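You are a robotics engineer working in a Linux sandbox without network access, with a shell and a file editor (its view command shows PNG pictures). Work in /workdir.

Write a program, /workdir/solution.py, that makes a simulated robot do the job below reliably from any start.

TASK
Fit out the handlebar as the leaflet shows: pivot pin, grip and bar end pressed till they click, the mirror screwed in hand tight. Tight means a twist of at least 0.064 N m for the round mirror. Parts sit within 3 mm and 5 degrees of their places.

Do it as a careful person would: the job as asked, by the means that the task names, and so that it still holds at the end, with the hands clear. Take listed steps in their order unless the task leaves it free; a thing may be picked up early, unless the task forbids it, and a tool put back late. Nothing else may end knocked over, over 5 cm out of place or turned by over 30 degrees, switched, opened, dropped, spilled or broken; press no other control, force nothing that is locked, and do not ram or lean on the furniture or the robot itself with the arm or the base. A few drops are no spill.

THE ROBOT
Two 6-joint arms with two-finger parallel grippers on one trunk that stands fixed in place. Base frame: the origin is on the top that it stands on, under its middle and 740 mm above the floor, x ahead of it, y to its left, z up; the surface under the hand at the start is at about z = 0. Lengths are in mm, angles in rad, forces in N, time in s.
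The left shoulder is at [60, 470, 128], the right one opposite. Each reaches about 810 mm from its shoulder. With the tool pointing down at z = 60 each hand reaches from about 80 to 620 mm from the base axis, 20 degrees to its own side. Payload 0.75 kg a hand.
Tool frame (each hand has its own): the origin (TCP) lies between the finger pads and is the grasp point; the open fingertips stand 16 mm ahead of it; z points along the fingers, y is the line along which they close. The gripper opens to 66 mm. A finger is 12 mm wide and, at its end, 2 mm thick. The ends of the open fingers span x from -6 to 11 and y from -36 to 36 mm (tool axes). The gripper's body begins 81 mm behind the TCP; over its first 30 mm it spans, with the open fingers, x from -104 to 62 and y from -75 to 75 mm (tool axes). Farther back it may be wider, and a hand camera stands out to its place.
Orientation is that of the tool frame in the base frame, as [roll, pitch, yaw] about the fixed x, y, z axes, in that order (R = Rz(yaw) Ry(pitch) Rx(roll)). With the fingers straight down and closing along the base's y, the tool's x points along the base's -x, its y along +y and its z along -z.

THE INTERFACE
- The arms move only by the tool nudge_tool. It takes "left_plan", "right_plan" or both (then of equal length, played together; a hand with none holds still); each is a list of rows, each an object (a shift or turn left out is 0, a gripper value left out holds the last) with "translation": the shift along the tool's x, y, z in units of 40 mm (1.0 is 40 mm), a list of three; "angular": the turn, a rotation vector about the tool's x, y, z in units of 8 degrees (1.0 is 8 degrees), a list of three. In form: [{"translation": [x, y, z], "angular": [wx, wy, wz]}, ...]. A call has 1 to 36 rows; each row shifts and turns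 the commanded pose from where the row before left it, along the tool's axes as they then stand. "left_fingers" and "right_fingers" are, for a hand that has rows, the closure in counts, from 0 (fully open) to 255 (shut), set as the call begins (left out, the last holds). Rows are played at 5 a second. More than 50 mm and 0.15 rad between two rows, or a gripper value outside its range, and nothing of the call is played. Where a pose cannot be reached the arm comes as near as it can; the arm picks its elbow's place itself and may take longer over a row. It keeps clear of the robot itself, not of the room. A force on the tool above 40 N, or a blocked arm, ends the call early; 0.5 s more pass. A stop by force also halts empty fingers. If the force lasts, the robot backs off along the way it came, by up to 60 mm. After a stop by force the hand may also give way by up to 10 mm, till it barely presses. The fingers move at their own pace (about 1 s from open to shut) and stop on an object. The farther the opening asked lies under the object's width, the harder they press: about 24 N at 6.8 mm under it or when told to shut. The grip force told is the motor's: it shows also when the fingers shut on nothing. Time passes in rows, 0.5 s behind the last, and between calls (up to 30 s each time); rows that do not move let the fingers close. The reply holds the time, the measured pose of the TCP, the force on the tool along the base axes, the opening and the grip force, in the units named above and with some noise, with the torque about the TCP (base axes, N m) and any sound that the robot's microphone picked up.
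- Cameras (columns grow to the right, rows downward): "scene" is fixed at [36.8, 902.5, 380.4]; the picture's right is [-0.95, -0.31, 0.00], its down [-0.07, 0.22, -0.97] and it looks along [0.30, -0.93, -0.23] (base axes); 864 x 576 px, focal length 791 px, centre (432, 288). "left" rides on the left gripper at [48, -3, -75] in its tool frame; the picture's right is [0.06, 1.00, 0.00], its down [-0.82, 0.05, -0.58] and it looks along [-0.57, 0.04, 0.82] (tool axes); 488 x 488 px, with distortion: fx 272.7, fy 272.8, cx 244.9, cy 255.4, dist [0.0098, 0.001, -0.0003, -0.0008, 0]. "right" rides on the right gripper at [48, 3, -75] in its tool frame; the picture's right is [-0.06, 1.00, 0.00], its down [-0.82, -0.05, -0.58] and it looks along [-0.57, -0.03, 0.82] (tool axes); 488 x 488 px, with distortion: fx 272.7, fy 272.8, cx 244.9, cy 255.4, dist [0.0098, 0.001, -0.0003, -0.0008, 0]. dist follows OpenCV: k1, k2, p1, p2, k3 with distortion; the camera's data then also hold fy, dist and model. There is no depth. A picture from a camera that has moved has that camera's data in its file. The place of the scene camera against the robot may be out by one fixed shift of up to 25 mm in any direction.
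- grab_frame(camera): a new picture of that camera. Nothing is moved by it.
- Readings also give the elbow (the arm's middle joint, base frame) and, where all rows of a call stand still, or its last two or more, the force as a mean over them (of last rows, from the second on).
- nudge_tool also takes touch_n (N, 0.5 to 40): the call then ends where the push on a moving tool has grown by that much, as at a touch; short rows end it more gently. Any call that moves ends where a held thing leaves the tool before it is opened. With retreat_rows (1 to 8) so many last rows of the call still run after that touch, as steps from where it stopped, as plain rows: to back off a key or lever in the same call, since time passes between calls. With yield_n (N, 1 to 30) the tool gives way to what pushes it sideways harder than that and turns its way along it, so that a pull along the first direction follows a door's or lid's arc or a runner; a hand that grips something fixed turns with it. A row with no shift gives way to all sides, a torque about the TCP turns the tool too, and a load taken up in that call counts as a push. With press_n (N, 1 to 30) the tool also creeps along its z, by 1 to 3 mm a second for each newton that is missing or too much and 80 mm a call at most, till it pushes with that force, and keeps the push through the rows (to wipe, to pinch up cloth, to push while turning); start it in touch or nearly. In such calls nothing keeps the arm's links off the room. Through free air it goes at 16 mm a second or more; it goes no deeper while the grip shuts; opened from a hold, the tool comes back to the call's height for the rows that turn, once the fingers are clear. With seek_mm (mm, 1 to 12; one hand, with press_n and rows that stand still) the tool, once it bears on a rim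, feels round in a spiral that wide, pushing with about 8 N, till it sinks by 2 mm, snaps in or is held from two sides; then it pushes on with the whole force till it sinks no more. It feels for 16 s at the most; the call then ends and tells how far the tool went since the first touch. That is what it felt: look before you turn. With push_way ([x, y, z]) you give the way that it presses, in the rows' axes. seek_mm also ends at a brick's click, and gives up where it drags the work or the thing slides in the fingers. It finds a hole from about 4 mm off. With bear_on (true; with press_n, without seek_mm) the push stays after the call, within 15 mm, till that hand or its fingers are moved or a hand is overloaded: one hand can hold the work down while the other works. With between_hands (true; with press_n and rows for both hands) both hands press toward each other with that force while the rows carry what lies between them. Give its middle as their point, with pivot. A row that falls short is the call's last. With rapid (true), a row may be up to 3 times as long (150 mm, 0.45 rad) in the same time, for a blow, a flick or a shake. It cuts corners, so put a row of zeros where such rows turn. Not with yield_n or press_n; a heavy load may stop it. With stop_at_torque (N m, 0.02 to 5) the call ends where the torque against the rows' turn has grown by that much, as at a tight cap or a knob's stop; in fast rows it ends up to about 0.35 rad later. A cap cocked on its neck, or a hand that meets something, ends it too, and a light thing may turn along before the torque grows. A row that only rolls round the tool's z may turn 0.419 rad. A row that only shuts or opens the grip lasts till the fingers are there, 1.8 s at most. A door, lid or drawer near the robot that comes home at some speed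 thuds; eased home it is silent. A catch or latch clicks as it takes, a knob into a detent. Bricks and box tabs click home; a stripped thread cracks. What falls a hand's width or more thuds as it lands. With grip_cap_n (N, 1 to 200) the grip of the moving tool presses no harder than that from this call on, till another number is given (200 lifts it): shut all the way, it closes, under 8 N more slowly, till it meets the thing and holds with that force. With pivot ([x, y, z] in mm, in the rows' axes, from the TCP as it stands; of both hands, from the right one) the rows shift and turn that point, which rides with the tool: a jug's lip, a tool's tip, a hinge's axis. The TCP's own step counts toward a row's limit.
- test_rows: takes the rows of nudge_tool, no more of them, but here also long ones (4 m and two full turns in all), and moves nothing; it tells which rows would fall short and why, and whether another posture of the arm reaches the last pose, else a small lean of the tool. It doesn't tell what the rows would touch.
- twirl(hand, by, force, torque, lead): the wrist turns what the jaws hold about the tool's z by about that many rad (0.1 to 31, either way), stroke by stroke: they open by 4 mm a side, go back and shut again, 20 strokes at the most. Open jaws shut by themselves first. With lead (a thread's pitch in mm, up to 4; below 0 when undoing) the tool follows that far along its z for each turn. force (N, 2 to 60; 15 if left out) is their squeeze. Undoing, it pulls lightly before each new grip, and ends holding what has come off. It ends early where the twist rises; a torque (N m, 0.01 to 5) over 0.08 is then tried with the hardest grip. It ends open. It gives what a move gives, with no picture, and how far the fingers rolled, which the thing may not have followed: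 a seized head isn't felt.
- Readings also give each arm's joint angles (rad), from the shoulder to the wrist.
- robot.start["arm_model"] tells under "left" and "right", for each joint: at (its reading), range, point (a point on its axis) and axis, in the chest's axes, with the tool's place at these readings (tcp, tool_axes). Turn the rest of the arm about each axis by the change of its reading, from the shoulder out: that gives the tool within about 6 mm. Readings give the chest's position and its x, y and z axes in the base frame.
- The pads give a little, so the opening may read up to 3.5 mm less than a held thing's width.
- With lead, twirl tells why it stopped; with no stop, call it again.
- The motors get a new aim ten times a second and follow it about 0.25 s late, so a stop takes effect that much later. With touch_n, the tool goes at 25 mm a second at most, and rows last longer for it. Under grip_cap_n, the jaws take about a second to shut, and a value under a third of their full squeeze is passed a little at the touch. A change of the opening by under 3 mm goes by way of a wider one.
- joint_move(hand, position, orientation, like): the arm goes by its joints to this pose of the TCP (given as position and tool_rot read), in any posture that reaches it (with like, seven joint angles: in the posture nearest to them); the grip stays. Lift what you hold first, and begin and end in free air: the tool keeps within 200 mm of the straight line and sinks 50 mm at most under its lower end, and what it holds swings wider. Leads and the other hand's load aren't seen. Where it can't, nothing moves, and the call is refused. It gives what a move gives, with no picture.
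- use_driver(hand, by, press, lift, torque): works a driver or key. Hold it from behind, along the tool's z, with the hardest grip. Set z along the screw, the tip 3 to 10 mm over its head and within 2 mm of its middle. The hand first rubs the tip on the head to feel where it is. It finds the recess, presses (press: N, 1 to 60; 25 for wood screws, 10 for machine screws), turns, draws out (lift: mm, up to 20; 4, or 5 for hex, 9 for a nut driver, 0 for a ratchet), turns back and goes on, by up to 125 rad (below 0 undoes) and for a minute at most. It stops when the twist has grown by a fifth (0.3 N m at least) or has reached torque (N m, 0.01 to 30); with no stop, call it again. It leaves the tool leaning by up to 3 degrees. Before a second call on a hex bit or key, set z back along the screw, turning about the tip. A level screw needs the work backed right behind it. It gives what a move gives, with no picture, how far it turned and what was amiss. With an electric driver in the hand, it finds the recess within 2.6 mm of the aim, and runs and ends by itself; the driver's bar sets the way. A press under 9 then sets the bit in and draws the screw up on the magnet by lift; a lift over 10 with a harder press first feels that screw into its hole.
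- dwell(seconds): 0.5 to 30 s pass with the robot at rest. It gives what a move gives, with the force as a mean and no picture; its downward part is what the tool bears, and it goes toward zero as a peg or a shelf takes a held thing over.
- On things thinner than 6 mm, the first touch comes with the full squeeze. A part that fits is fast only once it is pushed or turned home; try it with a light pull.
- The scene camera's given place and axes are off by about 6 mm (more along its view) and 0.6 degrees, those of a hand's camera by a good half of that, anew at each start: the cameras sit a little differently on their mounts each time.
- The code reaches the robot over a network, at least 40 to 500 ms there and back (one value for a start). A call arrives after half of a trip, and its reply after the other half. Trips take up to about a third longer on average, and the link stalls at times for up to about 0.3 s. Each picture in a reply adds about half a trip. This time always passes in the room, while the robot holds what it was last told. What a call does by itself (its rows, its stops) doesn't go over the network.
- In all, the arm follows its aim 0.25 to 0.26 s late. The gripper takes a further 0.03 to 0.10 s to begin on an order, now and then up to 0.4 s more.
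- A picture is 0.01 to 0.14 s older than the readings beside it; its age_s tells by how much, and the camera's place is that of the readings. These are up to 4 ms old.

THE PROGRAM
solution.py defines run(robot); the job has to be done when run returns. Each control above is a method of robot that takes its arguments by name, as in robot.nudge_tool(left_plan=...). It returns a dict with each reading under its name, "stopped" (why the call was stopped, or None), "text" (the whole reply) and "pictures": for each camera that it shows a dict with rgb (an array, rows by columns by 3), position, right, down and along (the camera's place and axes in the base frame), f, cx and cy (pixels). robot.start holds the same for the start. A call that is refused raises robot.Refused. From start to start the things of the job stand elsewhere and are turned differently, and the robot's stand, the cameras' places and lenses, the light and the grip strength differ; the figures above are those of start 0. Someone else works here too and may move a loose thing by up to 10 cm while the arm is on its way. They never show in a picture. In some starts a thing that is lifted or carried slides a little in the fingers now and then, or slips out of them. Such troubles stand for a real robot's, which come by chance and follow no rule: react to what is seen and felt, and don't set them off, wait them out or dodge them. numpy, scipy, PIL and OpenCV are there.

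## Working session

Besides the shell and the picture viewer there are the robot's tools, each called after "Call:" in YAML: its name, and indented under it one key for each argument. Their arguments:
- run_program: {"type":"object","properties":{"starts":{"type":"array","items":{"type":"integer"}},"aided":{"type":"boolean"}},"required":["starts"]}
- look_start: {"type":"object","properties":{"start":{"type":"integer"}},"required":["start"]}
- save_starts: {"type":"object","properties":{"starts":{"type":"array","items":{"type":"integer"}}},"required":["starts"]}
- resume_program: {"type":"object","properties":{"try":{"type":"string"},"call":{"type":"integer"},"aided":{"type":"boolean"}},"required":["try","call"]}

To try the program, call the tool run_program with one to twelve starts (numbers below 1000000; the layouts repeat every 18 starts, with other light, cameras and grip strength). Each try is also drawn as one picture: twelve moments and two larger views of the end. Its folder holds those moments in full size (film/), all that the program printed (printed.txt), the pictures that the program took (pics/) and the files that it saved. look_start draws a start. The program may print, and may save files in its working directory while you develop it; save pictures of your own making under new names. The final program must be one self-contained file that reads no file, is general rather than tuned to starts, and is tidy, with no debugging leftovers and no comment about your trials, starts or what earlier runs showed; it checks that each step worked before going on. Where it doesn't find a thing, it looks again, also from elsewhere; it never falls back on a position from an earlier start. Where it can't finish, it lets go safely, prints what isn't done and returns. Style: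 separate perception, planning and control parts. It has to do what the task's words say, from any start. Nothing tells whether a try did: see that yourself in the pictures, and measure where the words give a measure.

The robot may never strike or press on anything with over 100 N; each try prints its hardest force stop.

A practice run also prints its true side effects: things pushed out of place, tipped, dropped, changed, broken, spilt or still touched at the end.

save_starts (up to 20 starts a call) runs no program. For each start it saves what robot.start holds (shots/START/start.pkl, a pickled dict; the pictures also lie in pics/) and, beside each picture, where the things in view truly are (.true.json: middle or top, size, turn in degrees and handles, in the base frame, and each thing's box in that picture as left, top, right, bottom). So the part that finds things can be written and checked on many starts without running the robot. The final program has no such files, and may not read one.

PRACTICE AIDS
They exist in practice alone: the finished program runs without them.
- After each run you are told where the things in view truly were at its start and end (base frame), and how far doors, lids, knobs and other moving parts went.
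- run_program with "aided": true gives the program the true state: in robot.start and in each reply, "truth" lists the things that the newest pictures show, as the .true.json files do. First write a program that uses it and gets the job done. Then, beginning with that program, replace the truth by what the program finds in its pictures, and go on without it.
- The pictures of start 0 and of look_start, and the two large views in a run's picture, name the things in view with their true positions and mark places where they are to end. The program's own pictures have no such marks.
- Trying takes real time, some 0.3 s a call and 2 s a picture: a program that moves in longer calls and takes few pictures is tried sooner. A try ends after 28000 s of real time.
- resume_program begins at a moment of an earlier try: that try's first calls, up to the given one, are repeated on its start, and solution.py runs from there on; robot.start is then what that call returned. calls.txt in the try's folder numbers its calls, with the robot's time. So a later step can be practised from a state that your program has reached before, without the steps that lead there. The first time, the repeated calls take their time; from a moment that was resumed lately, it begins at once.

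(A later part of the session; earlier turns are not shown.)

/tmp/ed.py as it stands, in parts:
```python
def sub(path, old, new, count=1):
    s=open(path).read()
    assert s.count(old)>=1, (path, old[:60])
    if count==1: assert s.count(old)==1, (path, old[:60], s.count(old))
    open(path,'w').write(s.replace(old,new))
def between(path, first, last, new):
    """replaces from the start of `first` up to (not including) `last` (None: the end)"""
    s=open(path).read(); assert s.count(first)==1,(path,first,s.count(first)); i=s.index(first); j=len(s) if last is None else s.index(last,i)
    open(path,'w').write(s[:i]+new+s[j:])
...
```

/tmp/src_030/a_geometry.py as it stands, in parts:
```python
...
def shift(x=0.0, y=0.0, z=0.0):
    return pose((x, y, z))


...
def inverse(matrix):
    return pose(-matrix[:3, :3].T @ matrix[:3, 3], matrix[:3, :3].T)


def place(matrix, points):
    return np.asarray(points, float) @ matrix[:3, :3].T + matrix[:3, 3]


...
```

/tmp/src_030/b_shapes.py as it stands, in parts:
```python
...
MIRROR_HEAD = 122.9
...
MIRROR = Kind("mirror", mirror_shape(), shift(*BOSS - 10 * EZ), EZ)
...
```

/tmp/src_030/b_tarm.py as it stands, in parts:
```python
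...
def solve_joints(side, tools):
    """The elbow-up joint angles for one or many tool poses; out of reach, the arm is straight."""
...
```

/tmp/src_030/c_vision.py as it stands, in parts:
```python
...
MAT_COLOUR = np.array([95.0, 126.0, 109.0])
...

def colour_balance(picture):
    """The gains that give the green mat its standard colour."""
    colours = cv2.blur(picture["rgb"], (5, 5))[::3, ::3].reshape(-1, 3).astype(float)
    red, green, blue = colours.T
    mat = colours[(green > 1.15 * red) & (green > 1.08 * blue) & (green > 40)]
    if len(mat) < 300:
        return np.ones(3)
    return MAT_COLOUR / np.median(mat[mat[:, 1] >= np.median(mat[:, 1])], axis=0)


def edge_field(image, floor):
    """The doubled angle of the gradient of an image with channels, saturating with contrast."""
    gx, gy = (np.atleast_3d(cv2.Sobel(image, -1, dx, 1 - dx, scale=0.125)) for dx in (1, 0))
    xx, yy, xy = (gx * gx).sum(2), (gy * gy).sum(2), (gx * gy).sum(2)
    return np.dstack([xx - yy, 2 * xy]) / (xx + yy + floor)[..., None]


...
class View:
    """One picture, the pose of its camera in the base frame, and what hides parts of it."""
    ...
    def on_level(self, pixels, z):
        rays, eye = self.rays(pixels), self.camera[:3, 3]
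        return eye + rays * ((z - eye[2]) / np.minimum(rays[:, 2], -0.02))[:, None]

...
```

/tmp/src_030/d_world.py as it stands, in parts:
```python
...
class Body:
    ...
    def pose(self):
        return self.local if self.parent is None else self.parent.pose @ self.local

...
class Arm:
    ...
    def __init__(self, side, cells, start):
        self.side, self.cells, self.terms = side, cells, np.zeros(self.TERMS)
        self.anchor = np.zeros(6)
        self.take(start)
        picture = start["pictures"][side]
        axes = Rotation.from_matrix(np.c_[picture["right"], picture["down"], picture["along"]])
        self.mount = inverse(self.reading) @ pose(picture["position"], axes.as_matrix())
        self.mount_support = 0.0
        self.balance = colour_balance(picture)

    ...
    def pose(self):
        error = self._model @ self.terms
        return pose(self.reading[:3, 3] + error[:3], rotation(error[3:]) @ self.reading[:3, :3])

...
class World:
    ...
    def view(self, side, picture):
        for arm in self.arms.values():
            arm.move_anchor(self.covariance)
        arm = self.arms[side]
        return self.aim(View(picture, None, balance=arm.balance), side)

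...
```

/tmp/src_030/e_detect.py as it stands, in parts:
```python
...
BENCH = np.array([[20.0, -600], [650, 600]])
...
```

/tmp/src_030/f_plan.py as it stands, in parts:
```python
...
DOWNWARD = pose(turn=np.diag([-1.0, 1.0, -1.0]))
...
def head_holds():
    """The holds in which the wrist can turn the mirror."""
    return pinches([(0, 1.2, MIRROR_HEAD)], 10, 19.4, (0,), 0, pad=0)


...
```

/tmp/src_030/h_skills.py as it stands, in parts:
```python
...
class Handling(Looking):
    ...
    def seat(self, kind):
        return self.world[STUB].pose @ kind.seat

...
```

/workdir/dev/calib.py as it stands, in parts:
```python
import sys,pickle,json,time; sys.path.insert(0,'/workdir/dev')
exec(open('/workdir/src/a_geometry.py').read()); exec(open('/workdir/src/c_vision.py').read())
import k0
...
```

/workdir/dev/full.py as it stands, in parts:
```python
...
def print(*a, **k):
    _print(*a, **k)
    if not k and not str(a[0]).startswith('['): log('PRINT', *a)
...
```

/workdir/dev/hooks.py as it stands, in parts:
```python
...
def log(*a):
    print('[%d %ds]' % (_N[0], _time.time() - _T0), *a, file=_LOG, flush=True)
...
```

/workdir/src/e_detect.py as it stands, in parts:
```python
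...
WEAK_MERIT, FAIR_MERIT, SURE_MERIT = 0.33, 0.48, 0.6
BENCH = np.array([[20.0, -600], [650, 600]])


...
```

Call:
save_starts:
  starts: [220,221,222,223,224,225,226,227,228,229,230,231,232,233,234,235,236,237,238,239]

```text
shots/220: start.pkl, pics/000_scene.true.json, pics/000_right.true.json, pics/000_left.true.json
shots/221: start.pkl, pics/000_scene.true.json, pics/000_right.true.json, pics/000_left.true.json
shots/222: start.pkl, pics/000_scene.true.json, pics/000_right.true.json, pics/000_left.true.json
shots/223: start.pkl, pics/000_scene.true.json, pics/000_right.true.json, pics/000_left.true.json
shots/224: start.pkl, pics/000_scene.true.json, pics/000_right.true.json, pics/000_left.true.json
shots/225: start.pkl, pics/000_scene.true.json, pics/000_right.true.json, pics/000_left.true.json
shots/226: start.pkl, pics/000_scene.true.json, pics/000_right.true.json, pics/000_left.true.json
shots/227: start.pkl, pics/000_scene.true.json, pics/000_right.true.json, pics/000_left.true.json
shots/228: start.pkl, pics/000_scene.true.json, pics/000_right.true.json, pics/000_left.true.json
shots/229: start.pkl, pics/000_scene.true.json, pics/000_right.true.json, pics/000_left.true.json
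shots/230: start.pkl, pics/000_scene.true.json, pics/000_right.true.json, pics/000_left.true.json
shots/231: start.pkl, pics/000_scene.true.json, pics/000_right.true.json, pics/000_left.true.json
shots/232: start.pkl, pics/000_scene.true.json, pics/000_right.true.json, pics/000_left.true.json
shots/233: start.pkl, pics/000_scene.true.json, pics/000_right.true.json, pics/000_left.true.json
shots/234: start.pkl, pics/000_scene.true.json, pics/000_right.true.json, pics/000_left.true.json
shots/235: start.pkl, pics/000_scene.true.json, pics/000_right.true.json, pics/000_left.true.json
shots/236: start.pkl, pics/000_scene.true.json, pics/000_right.true.json, pics/000_left.true.json
shots/237: start.pkl, pics/000_scene.true.json, pics/000_right.true.json, pics/000_left.true.json
shots/238: start.pkl, pics/000_scene.true.json, pics/000_right.true.json, pics/000_left.true.json
shots/239: start.pkl, pics/000_scene.true.json, pics/000_right.true.json, pics/000_left.true.json
```

```bash
cd /workdir; cat > dev/widths.py <<'EOF'
import glob,re,sys,os
for run in sorted(glob.glob('runs/0%s_start*'%sys.argv[1])):
    if not os.path.exists(run+'/log.txt'): continue
    L=open(run+'/log.txt').read().splitlines()
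    for i,l in enumerate(L):
        m=re.search(r'> take (\w+) (.*)',l)
        if not m: continue
        W=[]
        for k in L[i+1:]:
            if re.search(r'> (line_up|recover|let_go|take|screw_in|drive) ?',k) or 'DROP' in k: break
            c=re.search(r'call nudge_tool L \[.*?\] \[.*?\] (\S+) R \[.*?\] \[.*?\] (\S+)',k)
            if c: W.append(float(c[1 if m[1]=='left' else 2]))
            if 'watched' in k: W.append(re.sub(r' +',' ',re.search(r'watched (\w+) .*? (d .*) F',k).expand(r'\1 \2')))
        N=[w for w in W if isinstance(w,float)]
        j=[n for n in range(1,len(N)) if N[n-1]-N[n]>4]
        if len(j)<2: continue
        seq=N[j[1]:]
        if max(seq)-min(seq)>0.8: print(run[5:],m[2],seq[:6],[w for w in W if isinstance(w,str)][:2])
EOF
python dev/widths.py '[23][14-9]' | cut -c1-220
```

```text
024_start12 thrust ring [24.5, 54.6, 54.6] []
024_start14 brake lever [8.6, 0.0, 0.0] []
024_start14 brake lever [8.6, 0.0] []
027_start42 mirror [20.5, 19.4, 19.4, 19.4, 19.4, 19.4] ['True d 30.4 aside [-4.9 2. 0. ] ang [-0.1 -0.1 0. ]', 'True d 18.4 aside [-2.2 -1.1 0. ] ang [-1.8 -2.8 0. ]']
027_start43 brake lever [0.0, 26.0, 26.0] []
027_start44 brake lever [8.7, 0.0] []
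027_start44 mirror [20.6, 19.4, 19.4, 19.4, 19.4, 19.4] ['True d 35.6 aside [-2. 6.3 0. ] ang [2.4 1.2 0. ]', 'True d 37.1 aside [-2.3 6.2 0. ] ang [2.4 1.2 0. ]']
027_start46 mirror [20.6, 19.7, 19.5, 19.5, 19.5, 19.5] ['True d 35.8 aside [-4.9 6. 0. ] ang [1.4 1.9 0. ]', 'True d 37.3 aside [-2.7 5.6 0. ] ang [1.3 1.8 0. ]']
028_start50 mirror [20.3, 19.4] []
028_start53 hand grip [33.9, 0.0] []
028_start53 mirror [20.6, 19.8, 19.8, 19.8] []
028_start61 brake lever [8.8, 0.0] []
028_start62 thrust ring [0.0, 54.7, 54.7] []
028_start62 thrust ring [0.0, 53.3, 54.2] []
031_start65 mirror [19.3, 19.3, 17.9, 17.9, 17.9, 17.9] ['True d 23.4 aside [-59.9 4.6 0. ] ang [ 1.6 25.5 0. ]', 'False d 24.0 aside [-59.5 4.7 0. ] ang [ 1.9 26.1 0. ]']
031_start68 mirror [20.5, 20.0, 20.0, 20.0, 19.7] ['True d 36.1 aside [-5.5 0.7 0. ] ang [-0.1 3.7 0. ]', 'True d 36.4 aside [-6.7 0.7 0. ] ang [0. 4. 0.]']
031_start68 mirror [19.4, 19.4, 19.4, 28.1] []
031_start69 mirror [19.5, 16.0, 15.8, 15.8, 15.8, 15.8] ['True d 44.7 aside [-21.6 -32.9 0. ] ang [-15.7 5.2 0. ]', 'False d 44.8 aside [-21.8 -32.7 0. ] ang [-15.6 5.5 0. ]']
031_start69 mirror [7.5, 0.0] []
```

```bash
cd /workdir; cat > dev/cast.py <<'EOF'
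import glob,cv2,numpy as np,sys,os
np.set_printoptions(precision=2,suppress=True)
files=sorted(glob.glob('shots/*/pics/000_[lr]*t.png'))+sorted(glob.glob('runs/0[23][0-9]_start[3-9][0-9]/pics/000_[lr]*t.png'))+sorted(glob.glob('runs/03?_start1??/pics/000_[lr]*t.png'))
seen={}; 
for f in files:
    n=f.split('/')[1].split('start')[-1]; seen.setdefault((n,f[-8:-4]),f)
files=list(seen.values())
MAT=np.array([95.,126,109])
def old(rgb):
    c=cv2.blur(rgb,(5,5))[::3,::3].reshape(-1,3).astype(float); r,g,b=c.T
    mat=c[(g>1.15*r)&(g>1.08*b)&(g>40)]
    return np.ones(3) if len(mat)<300 else MAT/np.median(mat[mat[:,1]>=np.median(mat[:,1])],axis=0)
def load(f): return cv2.imread(f)[...,::-1].copy()
if __name__=='__main__':
    rows=[]
    for f in files:
        rgb=load(f); fin=np.vstack([rgb[300:340,5:40].reshape(-1,3),rgb[300:340,-40:-5].reshape(-1,3)]).mean(0)
        b=old(rgb); rows.append((np.log(fin[0]/fin[2]),f,fin,b))
    rows.sort(key=lambda r:r[0]); print(len(rows))
    for r in rows[:6]+rows[-10:]: print('%.2f'%r[0],*r[1:])
    ims=[cv2.resize(cv2.imread(r[1]),(200,200),interpolation=cv2.INTER_AREA) for r in rows[:6]+rows[-10:]]
    rows.sort(key=lambda r:r[3].mean())
    for r in rows[:4]+rows[-4:]: print('%.2f'%r[0],*r[1:])
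    ims+=[cv2.resize(cv2.imread(r[1]),(200,200),interpolation=cv2.INTER_AREA) for r in rows[:4]+rows[-4:]]
    cv2.imwrite('/tmp/s.png',np.vstack([np.hstack(ims[i:i+8]) for i in range(0,24,8)]))
EOF
python dev/cast.py
```

```text
224
-0.16 runs/031_start74/pics/000_left.png [50.25 64.05 58.79] [1.08 1.01 0.98]
-0.14 shots/9/pics/000_left.png [41.72 47.86 47.86] [1.27 1.16 1.11]
-0.11 runs/031_start75/pics/000_left.png [41.16 48.39 46.17] [1.25 1.24 1.17]
-0.11 shots/211/pics/000_left.png [82.01 98.5  91.4 ] [1.03 1.01 0.97]
-0.10 shots/12/pics/000_right.png [74.45 79.91 82.42] [1.09 1.05 1.02]
-0.10 shots/2/pics/000_right.png [49.08 51.69 54.19] [1.38 1.31 1.24]
0.17 runs/030_start105/pics/000_left.png [82.98 80.88 69.9 ] [0.93 0.98 1.06]
0.18 shots/208/pics/000_right.png [98.65 91.64 82.6 ] [1.27 1.37 1.49]
0.18 runs/028_start49/pics/000_right.png [48.74 46.44 40.53] [1.2  1.27 1.38]
0.19 shots/0/pics/000_left.png [67.82 65.62 56.15] [0.92 0.98 1.08]
0.21 runs/030_start111/pics/000_right.png [48.01 45.3  39.09] [1.46 1.52 1.65]
0.21 runs/028_start52/pics/000_right.png [65.47 61.31 53.13] [1.19 1.27 1.43]
0.21 runs/028_start61/pics/000_left.png [46.4  45.94 37.44] [0.96 1.07 1.16]
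0.23 runs/028_start50/pics/000_left.png [75.72 71.83 60.03] [1.12 1.18 1.31]
0.29 runs/030_start104/pics/000_left.png [54.12 47.81 40.46] [0.92 1.03 1.14]
0.40 runs/031_start70/pics/000_right.png [96.61 77.67 65.  ] [1. 1. 1.]
0.06 runs/027_start44/pics/000_right.png [120.82 118.53 113.26] [0.77 0.81 0.83]
-0.04 shots/225/pics/000_right.png [125.66 129.78 130.58] [0.89 0.88 0.84]
-0.02 runs/028_start59/pics/000_right.png [53.05 56.59 54.23] [0.9  0.86 0.86]
0.08 runs/031_start69/pics/000_left.png [94.79 94.36 87.2 ] [0.85 0.88 0.89]
0.21 runs/030_start111/pics/000_right.png [48.01 45.3  39.09] [1.46 1.52 1.65]
0.00 runs/029_start57/pics/000_left.png [73.66 74.5  73.6 ] [1.61 1.57 1.56]
-0.00 shots/201/pics/000_left.png [41.52 42.32 41.62] [1.61 1.62 1.6 ]
0.06 runs/030_start102/pics/000_left.png [23.36 23.93 21.97] [1.79 1.75 1.82]
```

View /tmp/s.png

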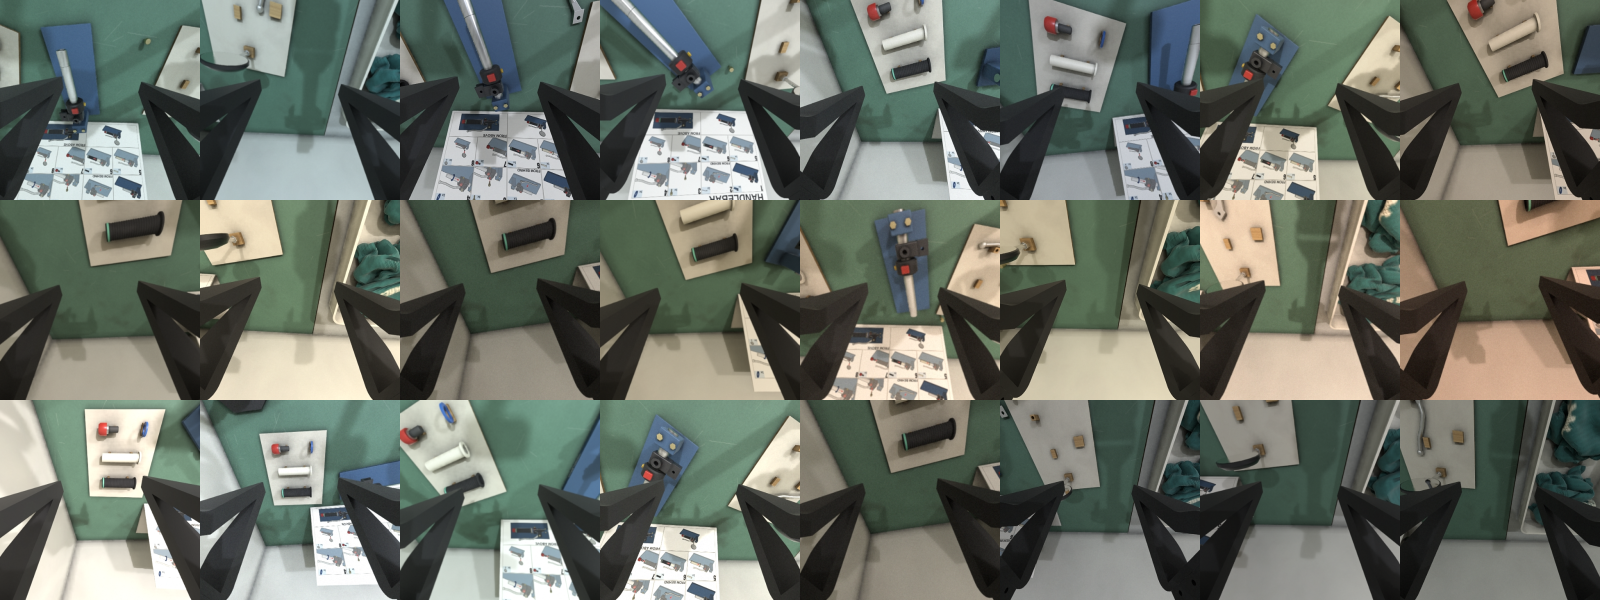

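```bash
cd /workdir; python - <<'EOF'
exec(open('/tmp/ed.py').read())
between(C,'def colour_balance(picture):','def edge_field(','''def colour_balance(picture):
    """The gains that give the mat its standard colour. Under any cast it is greener than the grey things round it."""
    colours = cv2.blur(picture["rgb"], (5, 5))[::3, ::3].reshape(-1, 3).astype(float)
    colours = colours[colours.mean(axis=1) > 30]
    greenness = np.log(colours + 1) @ (-0.5, 1, -0.5)
    mat = colours[greenness > np.percentile(greenness, 20) + 0.12]
    if len(mat) < 300:
        return np.ones(3)
    return MAT_COLOUR / np.median(mat[mat[:, 1] >= np.median(mat[:, 1])], axis=0)


''')
EOF
sed -n 34,52p src/c_vision.py; cat /tmp/ed.py; python - <<'EOF'
__name__='x'
exec(open('/workdir/dev/cast.py').read())
src=open('/workdir/src/c_vision.py').read(); MAT_COLOUR=MAT
exec(src[src.index('def colour_balance'):src.index('def edge_field')])
R=[]
for f in files:
    rgb=load(f); a,b=old(rgb),colour_balance({'rgb':rgb}); d=np.log(b/a); R.append((abs(d-d.mean()).max()+abs(d.mean())/3,f,a,b))
R.sort(key=lambda r:-r[0])
for r in R[:8]: print('%.3f'%r[0],*r[1:])
ims=[cv2.resize(np.clip(load(r[1])*r[3],0,255).astype('uint8')[...,::-1],(300,300),interpolation=cv2.INTER_AREA) for r in R[:4]]
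O='runs/031_start65/ov/'
ims2=[cv2.resize(cv2.imread(O+t+'.jpg'),(400,400),interpolation=cv2.INTER_AREA) for t in ('075_r','075_l','079_r','099_r','103_r','108_r')]
cv2.imwrite('/tmp/s.png',np.vstack([np.hstack(ims),np.hstack(ims2[:3]),np.hstack(ims2[3:])]))
EOF
```

```text
def colour_balance(picture):
    """The gains that give the mat its standard colour. Under any cast it is greener than the grey things round it."""
    colours = cv2.blur(picture["rgb"], (5, 5))[::3, ::3].reshape(-1, 3).astype(float)
    colours = colours[colours.mean(axis=1) > 30]
    greenness = np.log(colours + 1) @ (-0.5, 1, -0.5)
    mat = colours[greenness > np.percentile(greenness, 20) + 0.12]
    if len(mat) < 300:
        return np.ones(3)
    return MAT_COLOUR / np.median(mat[mat[:, 1] >= np.median(mat[:, 1])], axis=0)


def edge_field(image, floor):
    """The doubled angle of the gradient of an image with channels, saturating with contrast."""
    gx, gy = (np.atleast_3d(cv2.Sobel(image, -1, dx, 1 - dx, scale=0.125)) for dx in (1, 0))
    xx, yy, xy = (gx * gx).sum(2), (gy * gy).sum(2), (gx * gy).sum(2)
    return np.dstack([xx - yy, 2 * xy]) / (xx + yy + floor)[..., None]

def sub(path, old, new, count=1):
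    s=open(path).read()
    assert s.count(old)>=1, (path, old[:60])
    if count==1: assert s.count(old)==1, (path, old[:60], s.count(old))
    open(path,'w').write(s.replace(old,new))
def between(path, first, last, new):
    """replaces from the start of `first` up to (not including) `last` (None: the end)"""
    s=open(path).read(); assert s.count(first)==1,(path,first,s.count(first)); i=s.index(first); j=len(s) if last is None else s.index(last,i)
    open(path,'w').write(s[:i]+new+s[j:])
A,B,T,C,D,E,F,G,H,I=('/workdir/src/'+n+'.py' for n in 'a_geometry b_shapes b_tarm c_vision d_world e_detect f_plan g_control h_skills i_fitting'.split())
0.283 runs/031_start70/pics/000_right.png [1. 1. 1.] [1.03 1.3  1.51]
0.048 shots/210/pics/000_left.png [1.22 1.24 1.28] [1.25 1.22 1.21]
0.042 shots/15/pics/000_left.png [1.23 1.19 1.12] [1.1  1.07 1.  ]
0.042 runs/030_start102/pics/000_left.png [1.79 1.75 1.82] [1.86 1.77 1.76]
0.034 runs/030_start103/pics/000_left.png [1.34 1.35 1.4 ] [1.4 1.4 1.4]
0.034 runs/026_start30/pics/000_left.png [1.27 1.26 1.27] [1.32 1.29 1.25]
0.028 shots/220/pics/000_left.png [1.36 1.38 1.43] [1.4  1.38 1.4 ]
0.028 runs/031_start68/pics/000_left.png [1.07 1.06 1.09] [1.1  1.08 1.08]
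```

View /tmp/s.png

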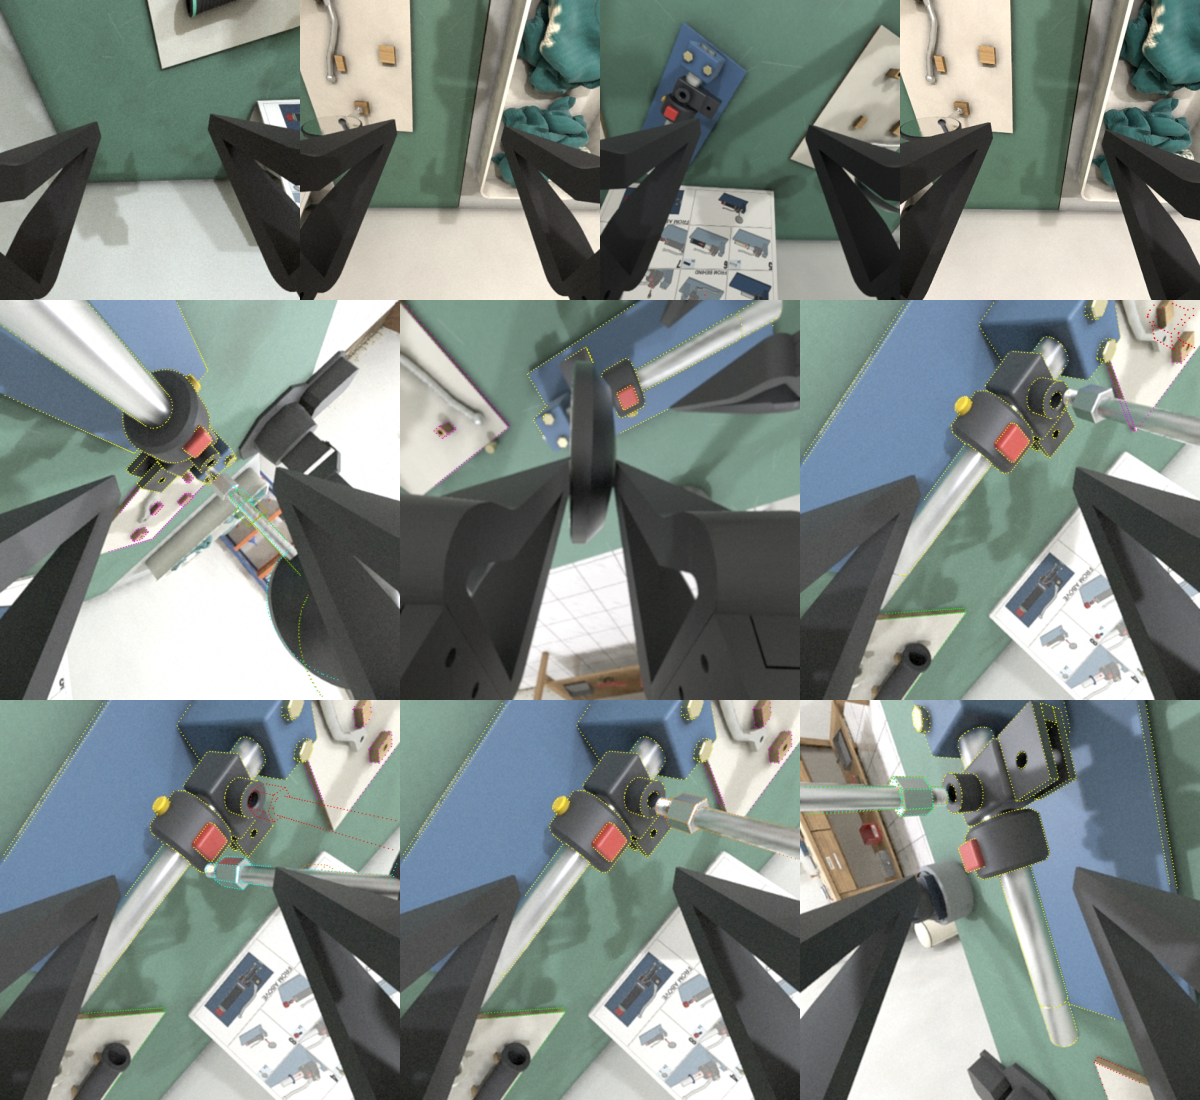

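```bash
cd /workdir; python - <<'EOF'
exec(open('/tmp/ed.py').read())
between(C,'def colour_balance(picture):','def edge_field(','''def colour_balance(view):
    """The gains that give the mat its standard colour; under any cast it is the greenest thing on the bench."""
    pixels = np.mgrid[0:view.size[0]:3, 0:view.size[1]:3].reshape(2, -1).T
    colours = cv2.blur(view.rgb, (5, 5))[pixels[:, 1], pixels[:, 0]]
    greenness = np.log(colours + 1) @ (-0.5, 1, -0.5)
    lit, on_bench = colours.mean(axis=1) > 30, np.abs(view.on_level(pixels, 0)[:, 1]) < BENCH[1, 1]
    mat = colours[lit & on_bench & (greenness > np.percentile(greenness[lit], 20) + 0.12)]
    if len(mat) < 300:
        return np.ones(3)
    return MAT_COLOUR / np.median(mat[mat[:, 1] >= np.median(mat[:, 1])], axis=0)


''')
sub(D,"self.balance = colour_balance(picture)","self.balance = colour_balance(View(picture, self.reading @ self.mount))")
sub(E,"BENCH = np.array([[20.0, -600], [650, 600]])\n","")
EOF
sed -n 1,22p src/b_shapes.py; grep -n "BENCH" src/*.py | cut -c1-110; grep "call " runs/031_start69/log.txt | awk -F'[][]' '{print $2,$4,$7}' | awk '$1>=114 && $1<=150' | cut -c1-70; python - <<'EOF'
import pickle
s=pickle.load(open('/workdir/shots/0/start.pkl','rb'))
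m=s['arm_model']['left']; print([ (j['range']) for j in (m['joints'] if 'joints' in m else m) ] if not isinstance(m,dict) or 'joints' in m else m)
EOF
sed -n '/def track/,/^$/p;/def observe/,/^$/p;/def loosen/,/^$/p;/def put/,/^$/p' src/d_world.py; sed -n '/^def strain/,/^def choose/p' src/f_plan.py
```

```text
# ======================================================================================
# The things of the job
# ======================================================================================
# Stub frame: origin under the middle of the plate, x along the bar to its free end, y to the
# lever's side. Each part is drawn the way round that it sits on the stub.

BAR_Z, BAR_END = 85.7, 100.3
BOSS = np.array([-74.0, 0.0, 113.3])
PIN_HOLE = np.array([-72.05, 36.1, 95.9])
BOARD_TOP = 8.7
MIRROR_HEAD = 122.9


def stub_shape():
    bar = (0, 0, BAR_Z)
    bolts = [lathe(2, [(105.7, 5.7), (110.1, 5.7)], "brass", at=(-119.1, y, 0), sides=6, trust=0.3)
             for y in (-13, 13)]
    return [
        box((-140, 140), (-60, 60), (0, 14), "navy"),
        *bolts,
        box((-134.9, -103.3), (-19.7, 19.7), (14, 105.7), "navy", bevel=1.2),
        rod(0, -103.3, -87.6, 10.5, "steel", at=bar, trust=0.3),
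src/c_vision.py:41:    lit, on_bench = colours.mean(axis=1) > 30, np.abs(view.on_level(pixels, 0)[:, 1]) < BEN
src/e_detect.py:95:    low = np.max([frame.min(0), eye[:2] - 1.3 * eye[2], BENCH[0]], axis=0)
src/e_detect.py:96:    high = np.min([frame.max(0), eye[:2] + 1.3 * eye[2], BENCH[1]], axis=0)
src/h_skills.py:147:        near = np.r_[np.clip(self.world[kind].position[:2], BENCH[0] + 100, BENCH[1] - 100
115 405s 241.9, 42.5, 277.6  14.2 R 
116 407s 239.8, 35.1, 264.9  14.2 R 
117 431s 240.0, 35.5, 265.6  14.2 R 
118 437s 240.1, 35.6, 265.8  14.2 R 
119 438s 240.1, 35.6, 265.8  14.2 R 
122 473s 240.1, 35.5, 266.3  14.2 R 
123 477s 240.1, 35.5, 266.4  14.2 R 
124 478s 240.1, 35.5, 266.4  14.2 R 
127 488s 229.9, 40.1, 293.4  14.2 R 
128 489s 230.4, 39.5, 291.5  14.2 R 
131 494s 230.8, 38.7, 289.4  14.2 R 
132 495s 230.8, 38.7, 289.3  14.2 R 
135 499s 232.3, 36.9, 286.3  14.2 R 
136 501s 232.4, 36.9, 286.6  14.2 R 
139 506s 233.1, 36.6, 272.5  14.2 R 
140 507s 233.0, 36.6, 272.6  14.2 R 
143 512s 236.8, 39.5, 272.1  14.0 R 
144 515s 235.1, 43.5, 274.5  13.8 R 
145 517s 238.2, 48.0, 275.4  13.8 R 
146 519s 235.4, 44.7, 276.5  12.8 R 
147 521s 235.4, 40.8, 274.8  12.5 R 
148 524s 236.8, 37.3, 273.9  12.5 R 
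149 526s 236.9, 37.2, 274.0  12.5 R 
150 527s 236.9, 36.2, 274.0  12.5 R 
{'at': [-0.00087, -0.05306, 0.0, 1.44269, -0.00244, 1.76243, -0.00332], 'range': [[-3.05433, 3.05433], [-1.81514, 1.22173], [0.0, 0.0], [0.03491, 3.10669], [-3.05433, 3.05433], [-1.8326, 2.19911], [-3.05433, 3.05433]], 'point': [[60.0, 470.0, -48.0], [60.0, 470.0, 0.0], [60.0, 470.0, 0.0], [103.6, 470.0, 302.8], [300.3, 470.2, 338.8], [398.7, 470.3, 356.8], [397.6, 470.6, 252.1]], 'axis': [[0.0, 0.0, -1.0], [-0.0009, 1.0, 0.0], [0.0, 0.0, 0.0], [-0.0009, 1.0, 0.0], [-0.9836, -0.0009, -0.1802], [-0.0014, 1.0, 0.0025], [0.0105, -0.0025, 0.9999]], 'slides': [False, False, False, False, False, False, False], 'tcp': [396.6, 470.8, 157.1], 'tool_axes': [[-1.0, 0.0011, 0.0097], [0.0011, 1.0, 0.0024], [-0.0097, 0.0025, -1.0]]}
    def put(self, kind, where, covariance, parent=None):
        """Starts a body's estimate anew at a pose in the base frame."""
        body = self[kind]
        body.parent, body.local = parent, where if parent is None else inverse(parent.pose) @ where
        self.covariance[body.cells] = self.covariance[:, body.cells] = 0
        self.covariance[body.cells, body.cells] = covariance

    def loosen(self, kind, covariance):
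        """Allows for a body having moved."""
        cells = self[kind].cells
        self.covariance[cells, cells] += covariance

    def observe(self, view, side, kind, start=None):
        """Fits a known body to a view; a fit that the picture bears out updates the filter."""
        rows, expected = self.doubt(side, kind)
        given = kind.shape, self.aim(view, side, kind), self[kind].pose, expected
        fit = best_fit(*given) if start is None else fit_pose(*given, start)
        support, count = (GOOD_SUPPORT, LEAST_SAMPLES) if kind in PARTS else (GOOD_SUPPORT + 0.17 * fit.searched, 40)
        fit.taken = fit.support >= support and fit.count >= count
        if fit.taken:
            gain = self.covariance @ rows.T @ np.linalg.inv(expected)
            change = gain @ step_between(self[kind].pose, fit.pose)
            self.covariance -= gain @ (expected - fit.covariance) @ gain.T
            self.covariance = (self.covariance + self.covariance.T) / 2
            for item in (*self.arms.values(), *self.bodies.values()):
                item.correct(change)
        return fit

    def track(self, views, kind, allowances):
        """Refits a part in several views, allowing for no more of a move than they ask for.

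def strain(side, tools):
    """The cost of tool poses that lean far or lie near the joints' limits; infinite beyond them."""
    joints = solve_joints(side, tools)
    room = joint_room(joints)
    lean = np.arccos(np.clip(-tools[..., 2, 2], -1, 1))
    cost = lean ** 2 + 0.15 * joints[..., 3] ** 2 + 0.01 * joints[..., 5] ** 2 + 4 * np.maximum(0.25 - room, 0)
    return np.where(room > 0, cost, np.inf)


def choose(side, options, costs, balls, solids, least=0.5, ample=10.0):
```

```bash
cd /workdir; python - <<'EOF'
exec(open('/tmp/ed.py').read())
sub(B,"BOARD_TOP = 8.7\n","BENCH = np.array([[20.0, -600], [650, 600]])        # in the base frame: where things may lie\nBOARD_TOP = 8.7\n")
EOF
cat dev/lib.py | head -20; python - <<'EOF'
import glob
for f in sorted(glob.glob('/workdir/src/*.py')): exec(open(f).read())
np.set_printoptions(precision=2,suppress=True)
for xy in ((255,66),(230,40),(240,90),(300,60)):
    print(xy,[ (z,round(solve_joints('left',shift(*xy,z)@DOWNWARD)[4],2)) for z in (245,275,290,305,320)])
h=head_holds()[0]; print(place(inverse(h.tool),(0,0,MIRROR_HEAD)), (MIRROR.seat@shift(z=32)@h.tool)[:3,3])
__name__='x'
exec(open('/workdir/dev/cast.py').read())
import json
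R=[]
for f in files:
    j=json.load(open(f[:-4]+'.json')); j['rgb']=load(f)
    v=View(j,pose(j['position'],np.c_[j['right'],j['down'],j['along']]))
    a,b=old(j['rgb']),colour_balance(v); d=np.log(b/a); R.append((abs(d-d.mean()).max()+abs(d.mean())/3,f,a,b))
R.sort(key=lambda r:-r[0])
for r in R[:6]: print('%.3f'%r[0],*r[1:])
EOF
sed -n '/^class Moving/,/^class Looking/p' src/h_skills.py; sed -n '/def track/,$p' src/d_world.py | head -42; sed -n '/^def escape/,/^@dataclass/p' src/f_plan.py
```

```text
import sys,pickle,json,time,glob; sys.path.insert(0,'/workdir/dev')
for _f in sorted(glob.glob('/workdir/src/*.py')): exec(compile(open(_f).read(),_f,'exec'))
from sheet import sheet
from scipy.optimize import least_squares
cv2.setNumThreads(1)
np.set_printoptions(suppress=True,linewidth=200,precision=2)
class NS:
    def __init__(s,P): s.__dict__.update(P)
def draw(view,items,scale=2,crop=None,gamma=.75):
    im=(255*(np.clip(view.rgb[...,::-1],0,255)/255)**gamma).astype('uint8')
    im=cv2.resize(im,None,fx=scale,fy=scale,interpolation=cv2.INTER_CUBIC); allp=[]
    for k,(shape,where) in enumerate(items):
        e=outline(shape,where,view,3.0); px=view.pixels(place(where,e.points)); allp.append(px)
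        for u in (px+.5)*scale-.5: cv2.circle(im,tuple(np.round(u*16).astype(int)),12,[(0,255,255),(255,0,255),(0,255,0),(0,128,255),(255,255,0)][k%5],-1,cv2.LINE_AA,4)
    if crop:
        px=np.vstack(allp); c=(px.min(0)+px.max(0))/2 if len(px) else np.array([244,244])
        if not np.isscalar(crop): c=view.pixels(np.array(crop[1],float)); crop=crop[0]
        a=np.clip(c-crop/2,0,view.size-crop).astype(int)*scale; im=im[a[1]:a[1]+crop*scale,a[0]:a[0]+crop*scale]
    return im
def load_start(s): return pickle.load(open(f'/workdir/shots/{s}/start.pkl','rb'))
(255, 66) [(245, np.float64(1.74)), (275, np.float64(1.86)), (290, np.float64(1.93)), (305, np.float64(2.01)), (320, np.float64(2.1))]
(230, 40) [(245, np.float64(1.78)), (275, np.float64(1.91)), (290, np.float64(1.98)), (305, np.float64(2.08)), (320, np.float64(2.27))]
(240, 90) [(245, np.float64(1.69)), (275, np.float64(1.8)), (290, np.float64(1.86)), (305, np.float64(1.93)), (320, np.float64(2.0))]
(300, 60) [(245, np.float64(1.81)), (275, np.float64(1.96)), (290, np.float64(2.05)), (305, np.float64(2.24)), (320, np.float64(2.26))]
[-0.   1.2  6. ] [-74.    1.2 264.2]
0.282 runs/031_start70/pics/000_right.png [1. 1. 1.] [1.04 1.3  1.52]
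0.046 shots/15/pics/000_left.png [1.23 1.19 1.12] [1.1  1.07 0.99]
0.030 shots/10/pics/000_right.png [1.04 0.99 0.93] [0.98 0.95 0.88]
0.030 runs/028_start49/pics/000_left.png [1.48 1.52 1.63] [1.41 1.46 1.6 ]
0.021 shots/238/pics/000_right.png [1.23 1.22 1.24] [1.18 1.19 1.19]
0.019 runs/030_start104/pics/000_right.png [0.98 1.03 1.11] [0.94 1.01 1.08]
class Moving:
    """Collision-free moves of the hands."""

    def __init__(self, robot):
        self.rig = Rig(robot)
        self.world, self.hands = self.rig.world, self.rig.hands

    def held(self, side):
        return [kind for kind in PARTS if self.world[kind].parent is self.world.arms[side]]

    def holder(self, kind):
        return next((side for side in SHOULDERS if kind in self.held(side)), None)

    def obstacles(self, side):
        unexplored = [(UNEXPLORED, np.eye(4))] * (not all(self.world[kind].known for kind in FIXTURES))
        return self.world.solids(self.held(side)) + self.world.arms[OTHER[side]].solids() + unexplored

    def way_to(self, side, goal):
        hand = self.hands[side]
        balls = hand_balls(round(hand.arm.width))
        for kind in self.held(side):
            balls = with_part(balls, kind, self.world[kind].local)
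        return plan_path(side, hand.pose, goal, balls, self.obstacles(side))

    def reach(self, side, goal, make_way=True):
        """Moves a hand through free air; the other, if empty, makes way if it has to. False if there is no way."""
        path, other = self.way_to(side, goal), OTHER[side]
        if not path and make_way and not self.held(other) and self.reach(other, parking(other), make_way=False):
            path = self.way_to(side, goal)
        if path:
            self.hands[side].travel(path)
        return bool(path)

    def travel(self, side, goal, make_way=True):
        if not self.reach(side, goal, make_way):
            raise Setback(f"no free way for the {side} hand")

    def park(self, side):
        """Takes an empty hand out of the way."""
        if not self.held(side) and distance_between(self.hands[side].pose, parking(side)) > 30:
            self.travel(side, parking(side))


class Looking(Moving):
    def track(self, views, kind, allowances):
        """Refits a part in several views, allowing for no more of a move than they ask for.

        Gives the best support that it has in one of them, or 0 if it is not seen.
        """
        before, best = self.snapshot(), None
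        for allowance in allowances:
            self.restore(before)
            self.loosen(kind, allowance)
            fits = [self.observe(view, side, kind) for side, view in views.items()]
            supports = [fit.support for fit in fits if fit.count >= LEAST_SAMPLES]
            if not best or sum(supports) > best[0] + 0.08:
                best = sum(supports), max(fit.support * fit.taken for fit in fits), self.snapshot()
            if min(supports, default=1) > CLEAR_SUPPORT:
                break
        self.restore(best[2])
        return best[1]
def escape(side, tool, gaps_at):
    """Joint angles that lead step by step up and away from whatever is near, and the gap at each."""
    random, way = np.random.default_rng(0), [solve_joints(side, tool)]
    gaps = [gaps_at(tool[None])[0]]
    for stride in (12, 16, 22, 30, 35, 40):
        tool = posture(side, way[-1]).tool
        steps = np.vstack([solve_joints(side, np.array([shift(z=stride) @ tool, tool @ shift(z=-stride)])) - way[-1],
                           random.normal(size=(24, 6)) * stride / 2 / JOINT_REACH])
        halfway, tools = (posture(side, way[-1] + share * steps).tool for share in (0.5, 1))
        room, reached = joint_room(way[-1] + steps), gaps_at(tools)
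        merit = reached + 0.4 * tools[:, 2, 3] + 100 * np.minimum(room, 0.1) + 3 * (np.arange(len(steps)) < 2)
        merit[np.minimum(gaps_at(halfway), reached) < min(gaps[-1], TRANSIT_GAP) - 1] = -np.inf
        merit[(room < min(joint_room(way[-1]), 0)) | (np.abs(steps).max(axis=1) > 0.5)] = -np.inf
        if np.isfinite(merit.max()):
            way.append(way[-1] + steps[merit.argmax()])
            gaps.append(reached[merit.argmax()])
    return np.array(way), np.array(gaps)


def plan_path(side, start, goal, balls, solids):
    """A free path as a list of tool poses: straight if that will do, else up, over and down; or None."""
    def gaps_at(tools):
        return clearances(side, tools, balls, solids)

    def free(path, gap):
        return all(gaps_at(path[i::4]).min() >= gap for i in range(min(4, len(path))))

    least = gaps_at(np.array([start, goal]))
    if least[1] < min(least[0], 0) - 3:
        return None
    if distance_between(start, goal) < 90:
        path = straight_path(start, goal)
        if joint_room(solve_joints(side, path)).min() > -0.12 and free(path, min(*least, 8) - 1):
            return list(path)
    (out, out_gaps), (back, back_gaps) = (escape(side, end, gaps_at) for end in (start, goal))
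    random = np.random.default_rng(0)
    bows = [(0, -0.3 * k, -0.1 * k, 0, 0, 0) for k in range(3)]
    wild = list(random.normal((0, -0.4, 0, 0, 0, 0), (0.4, 0.3, 0.3, 0.3, 0.3, 0.5), (25, 6)))
    for wanted, bow in [(26, bow) for bow in bows] + [(TRANSIT_GAP - 3, bow) for bow in bows + wild]:
        gap = min(wanted, out_gaps.max(), back_gaps.max())
        exits = (np.flatnonzero(gaps >= gap)[::-1][::2] for gaps in (out_gaps, back_gaps))
        for first, last in sorted(itertools.product(*exits), key=sum):
            via = np.clip((out[first] + back[last]) / 2 + bow, JOINT_LOW, JOINT_HIGH)
            if free(joint_path(side, [out[first], via, back[last]]), gap - 2):
                return [*joint_path(side, [*out[:first + 1], via, *back[last::-1]])[:-1], goal]
    return None


@dataclass
```

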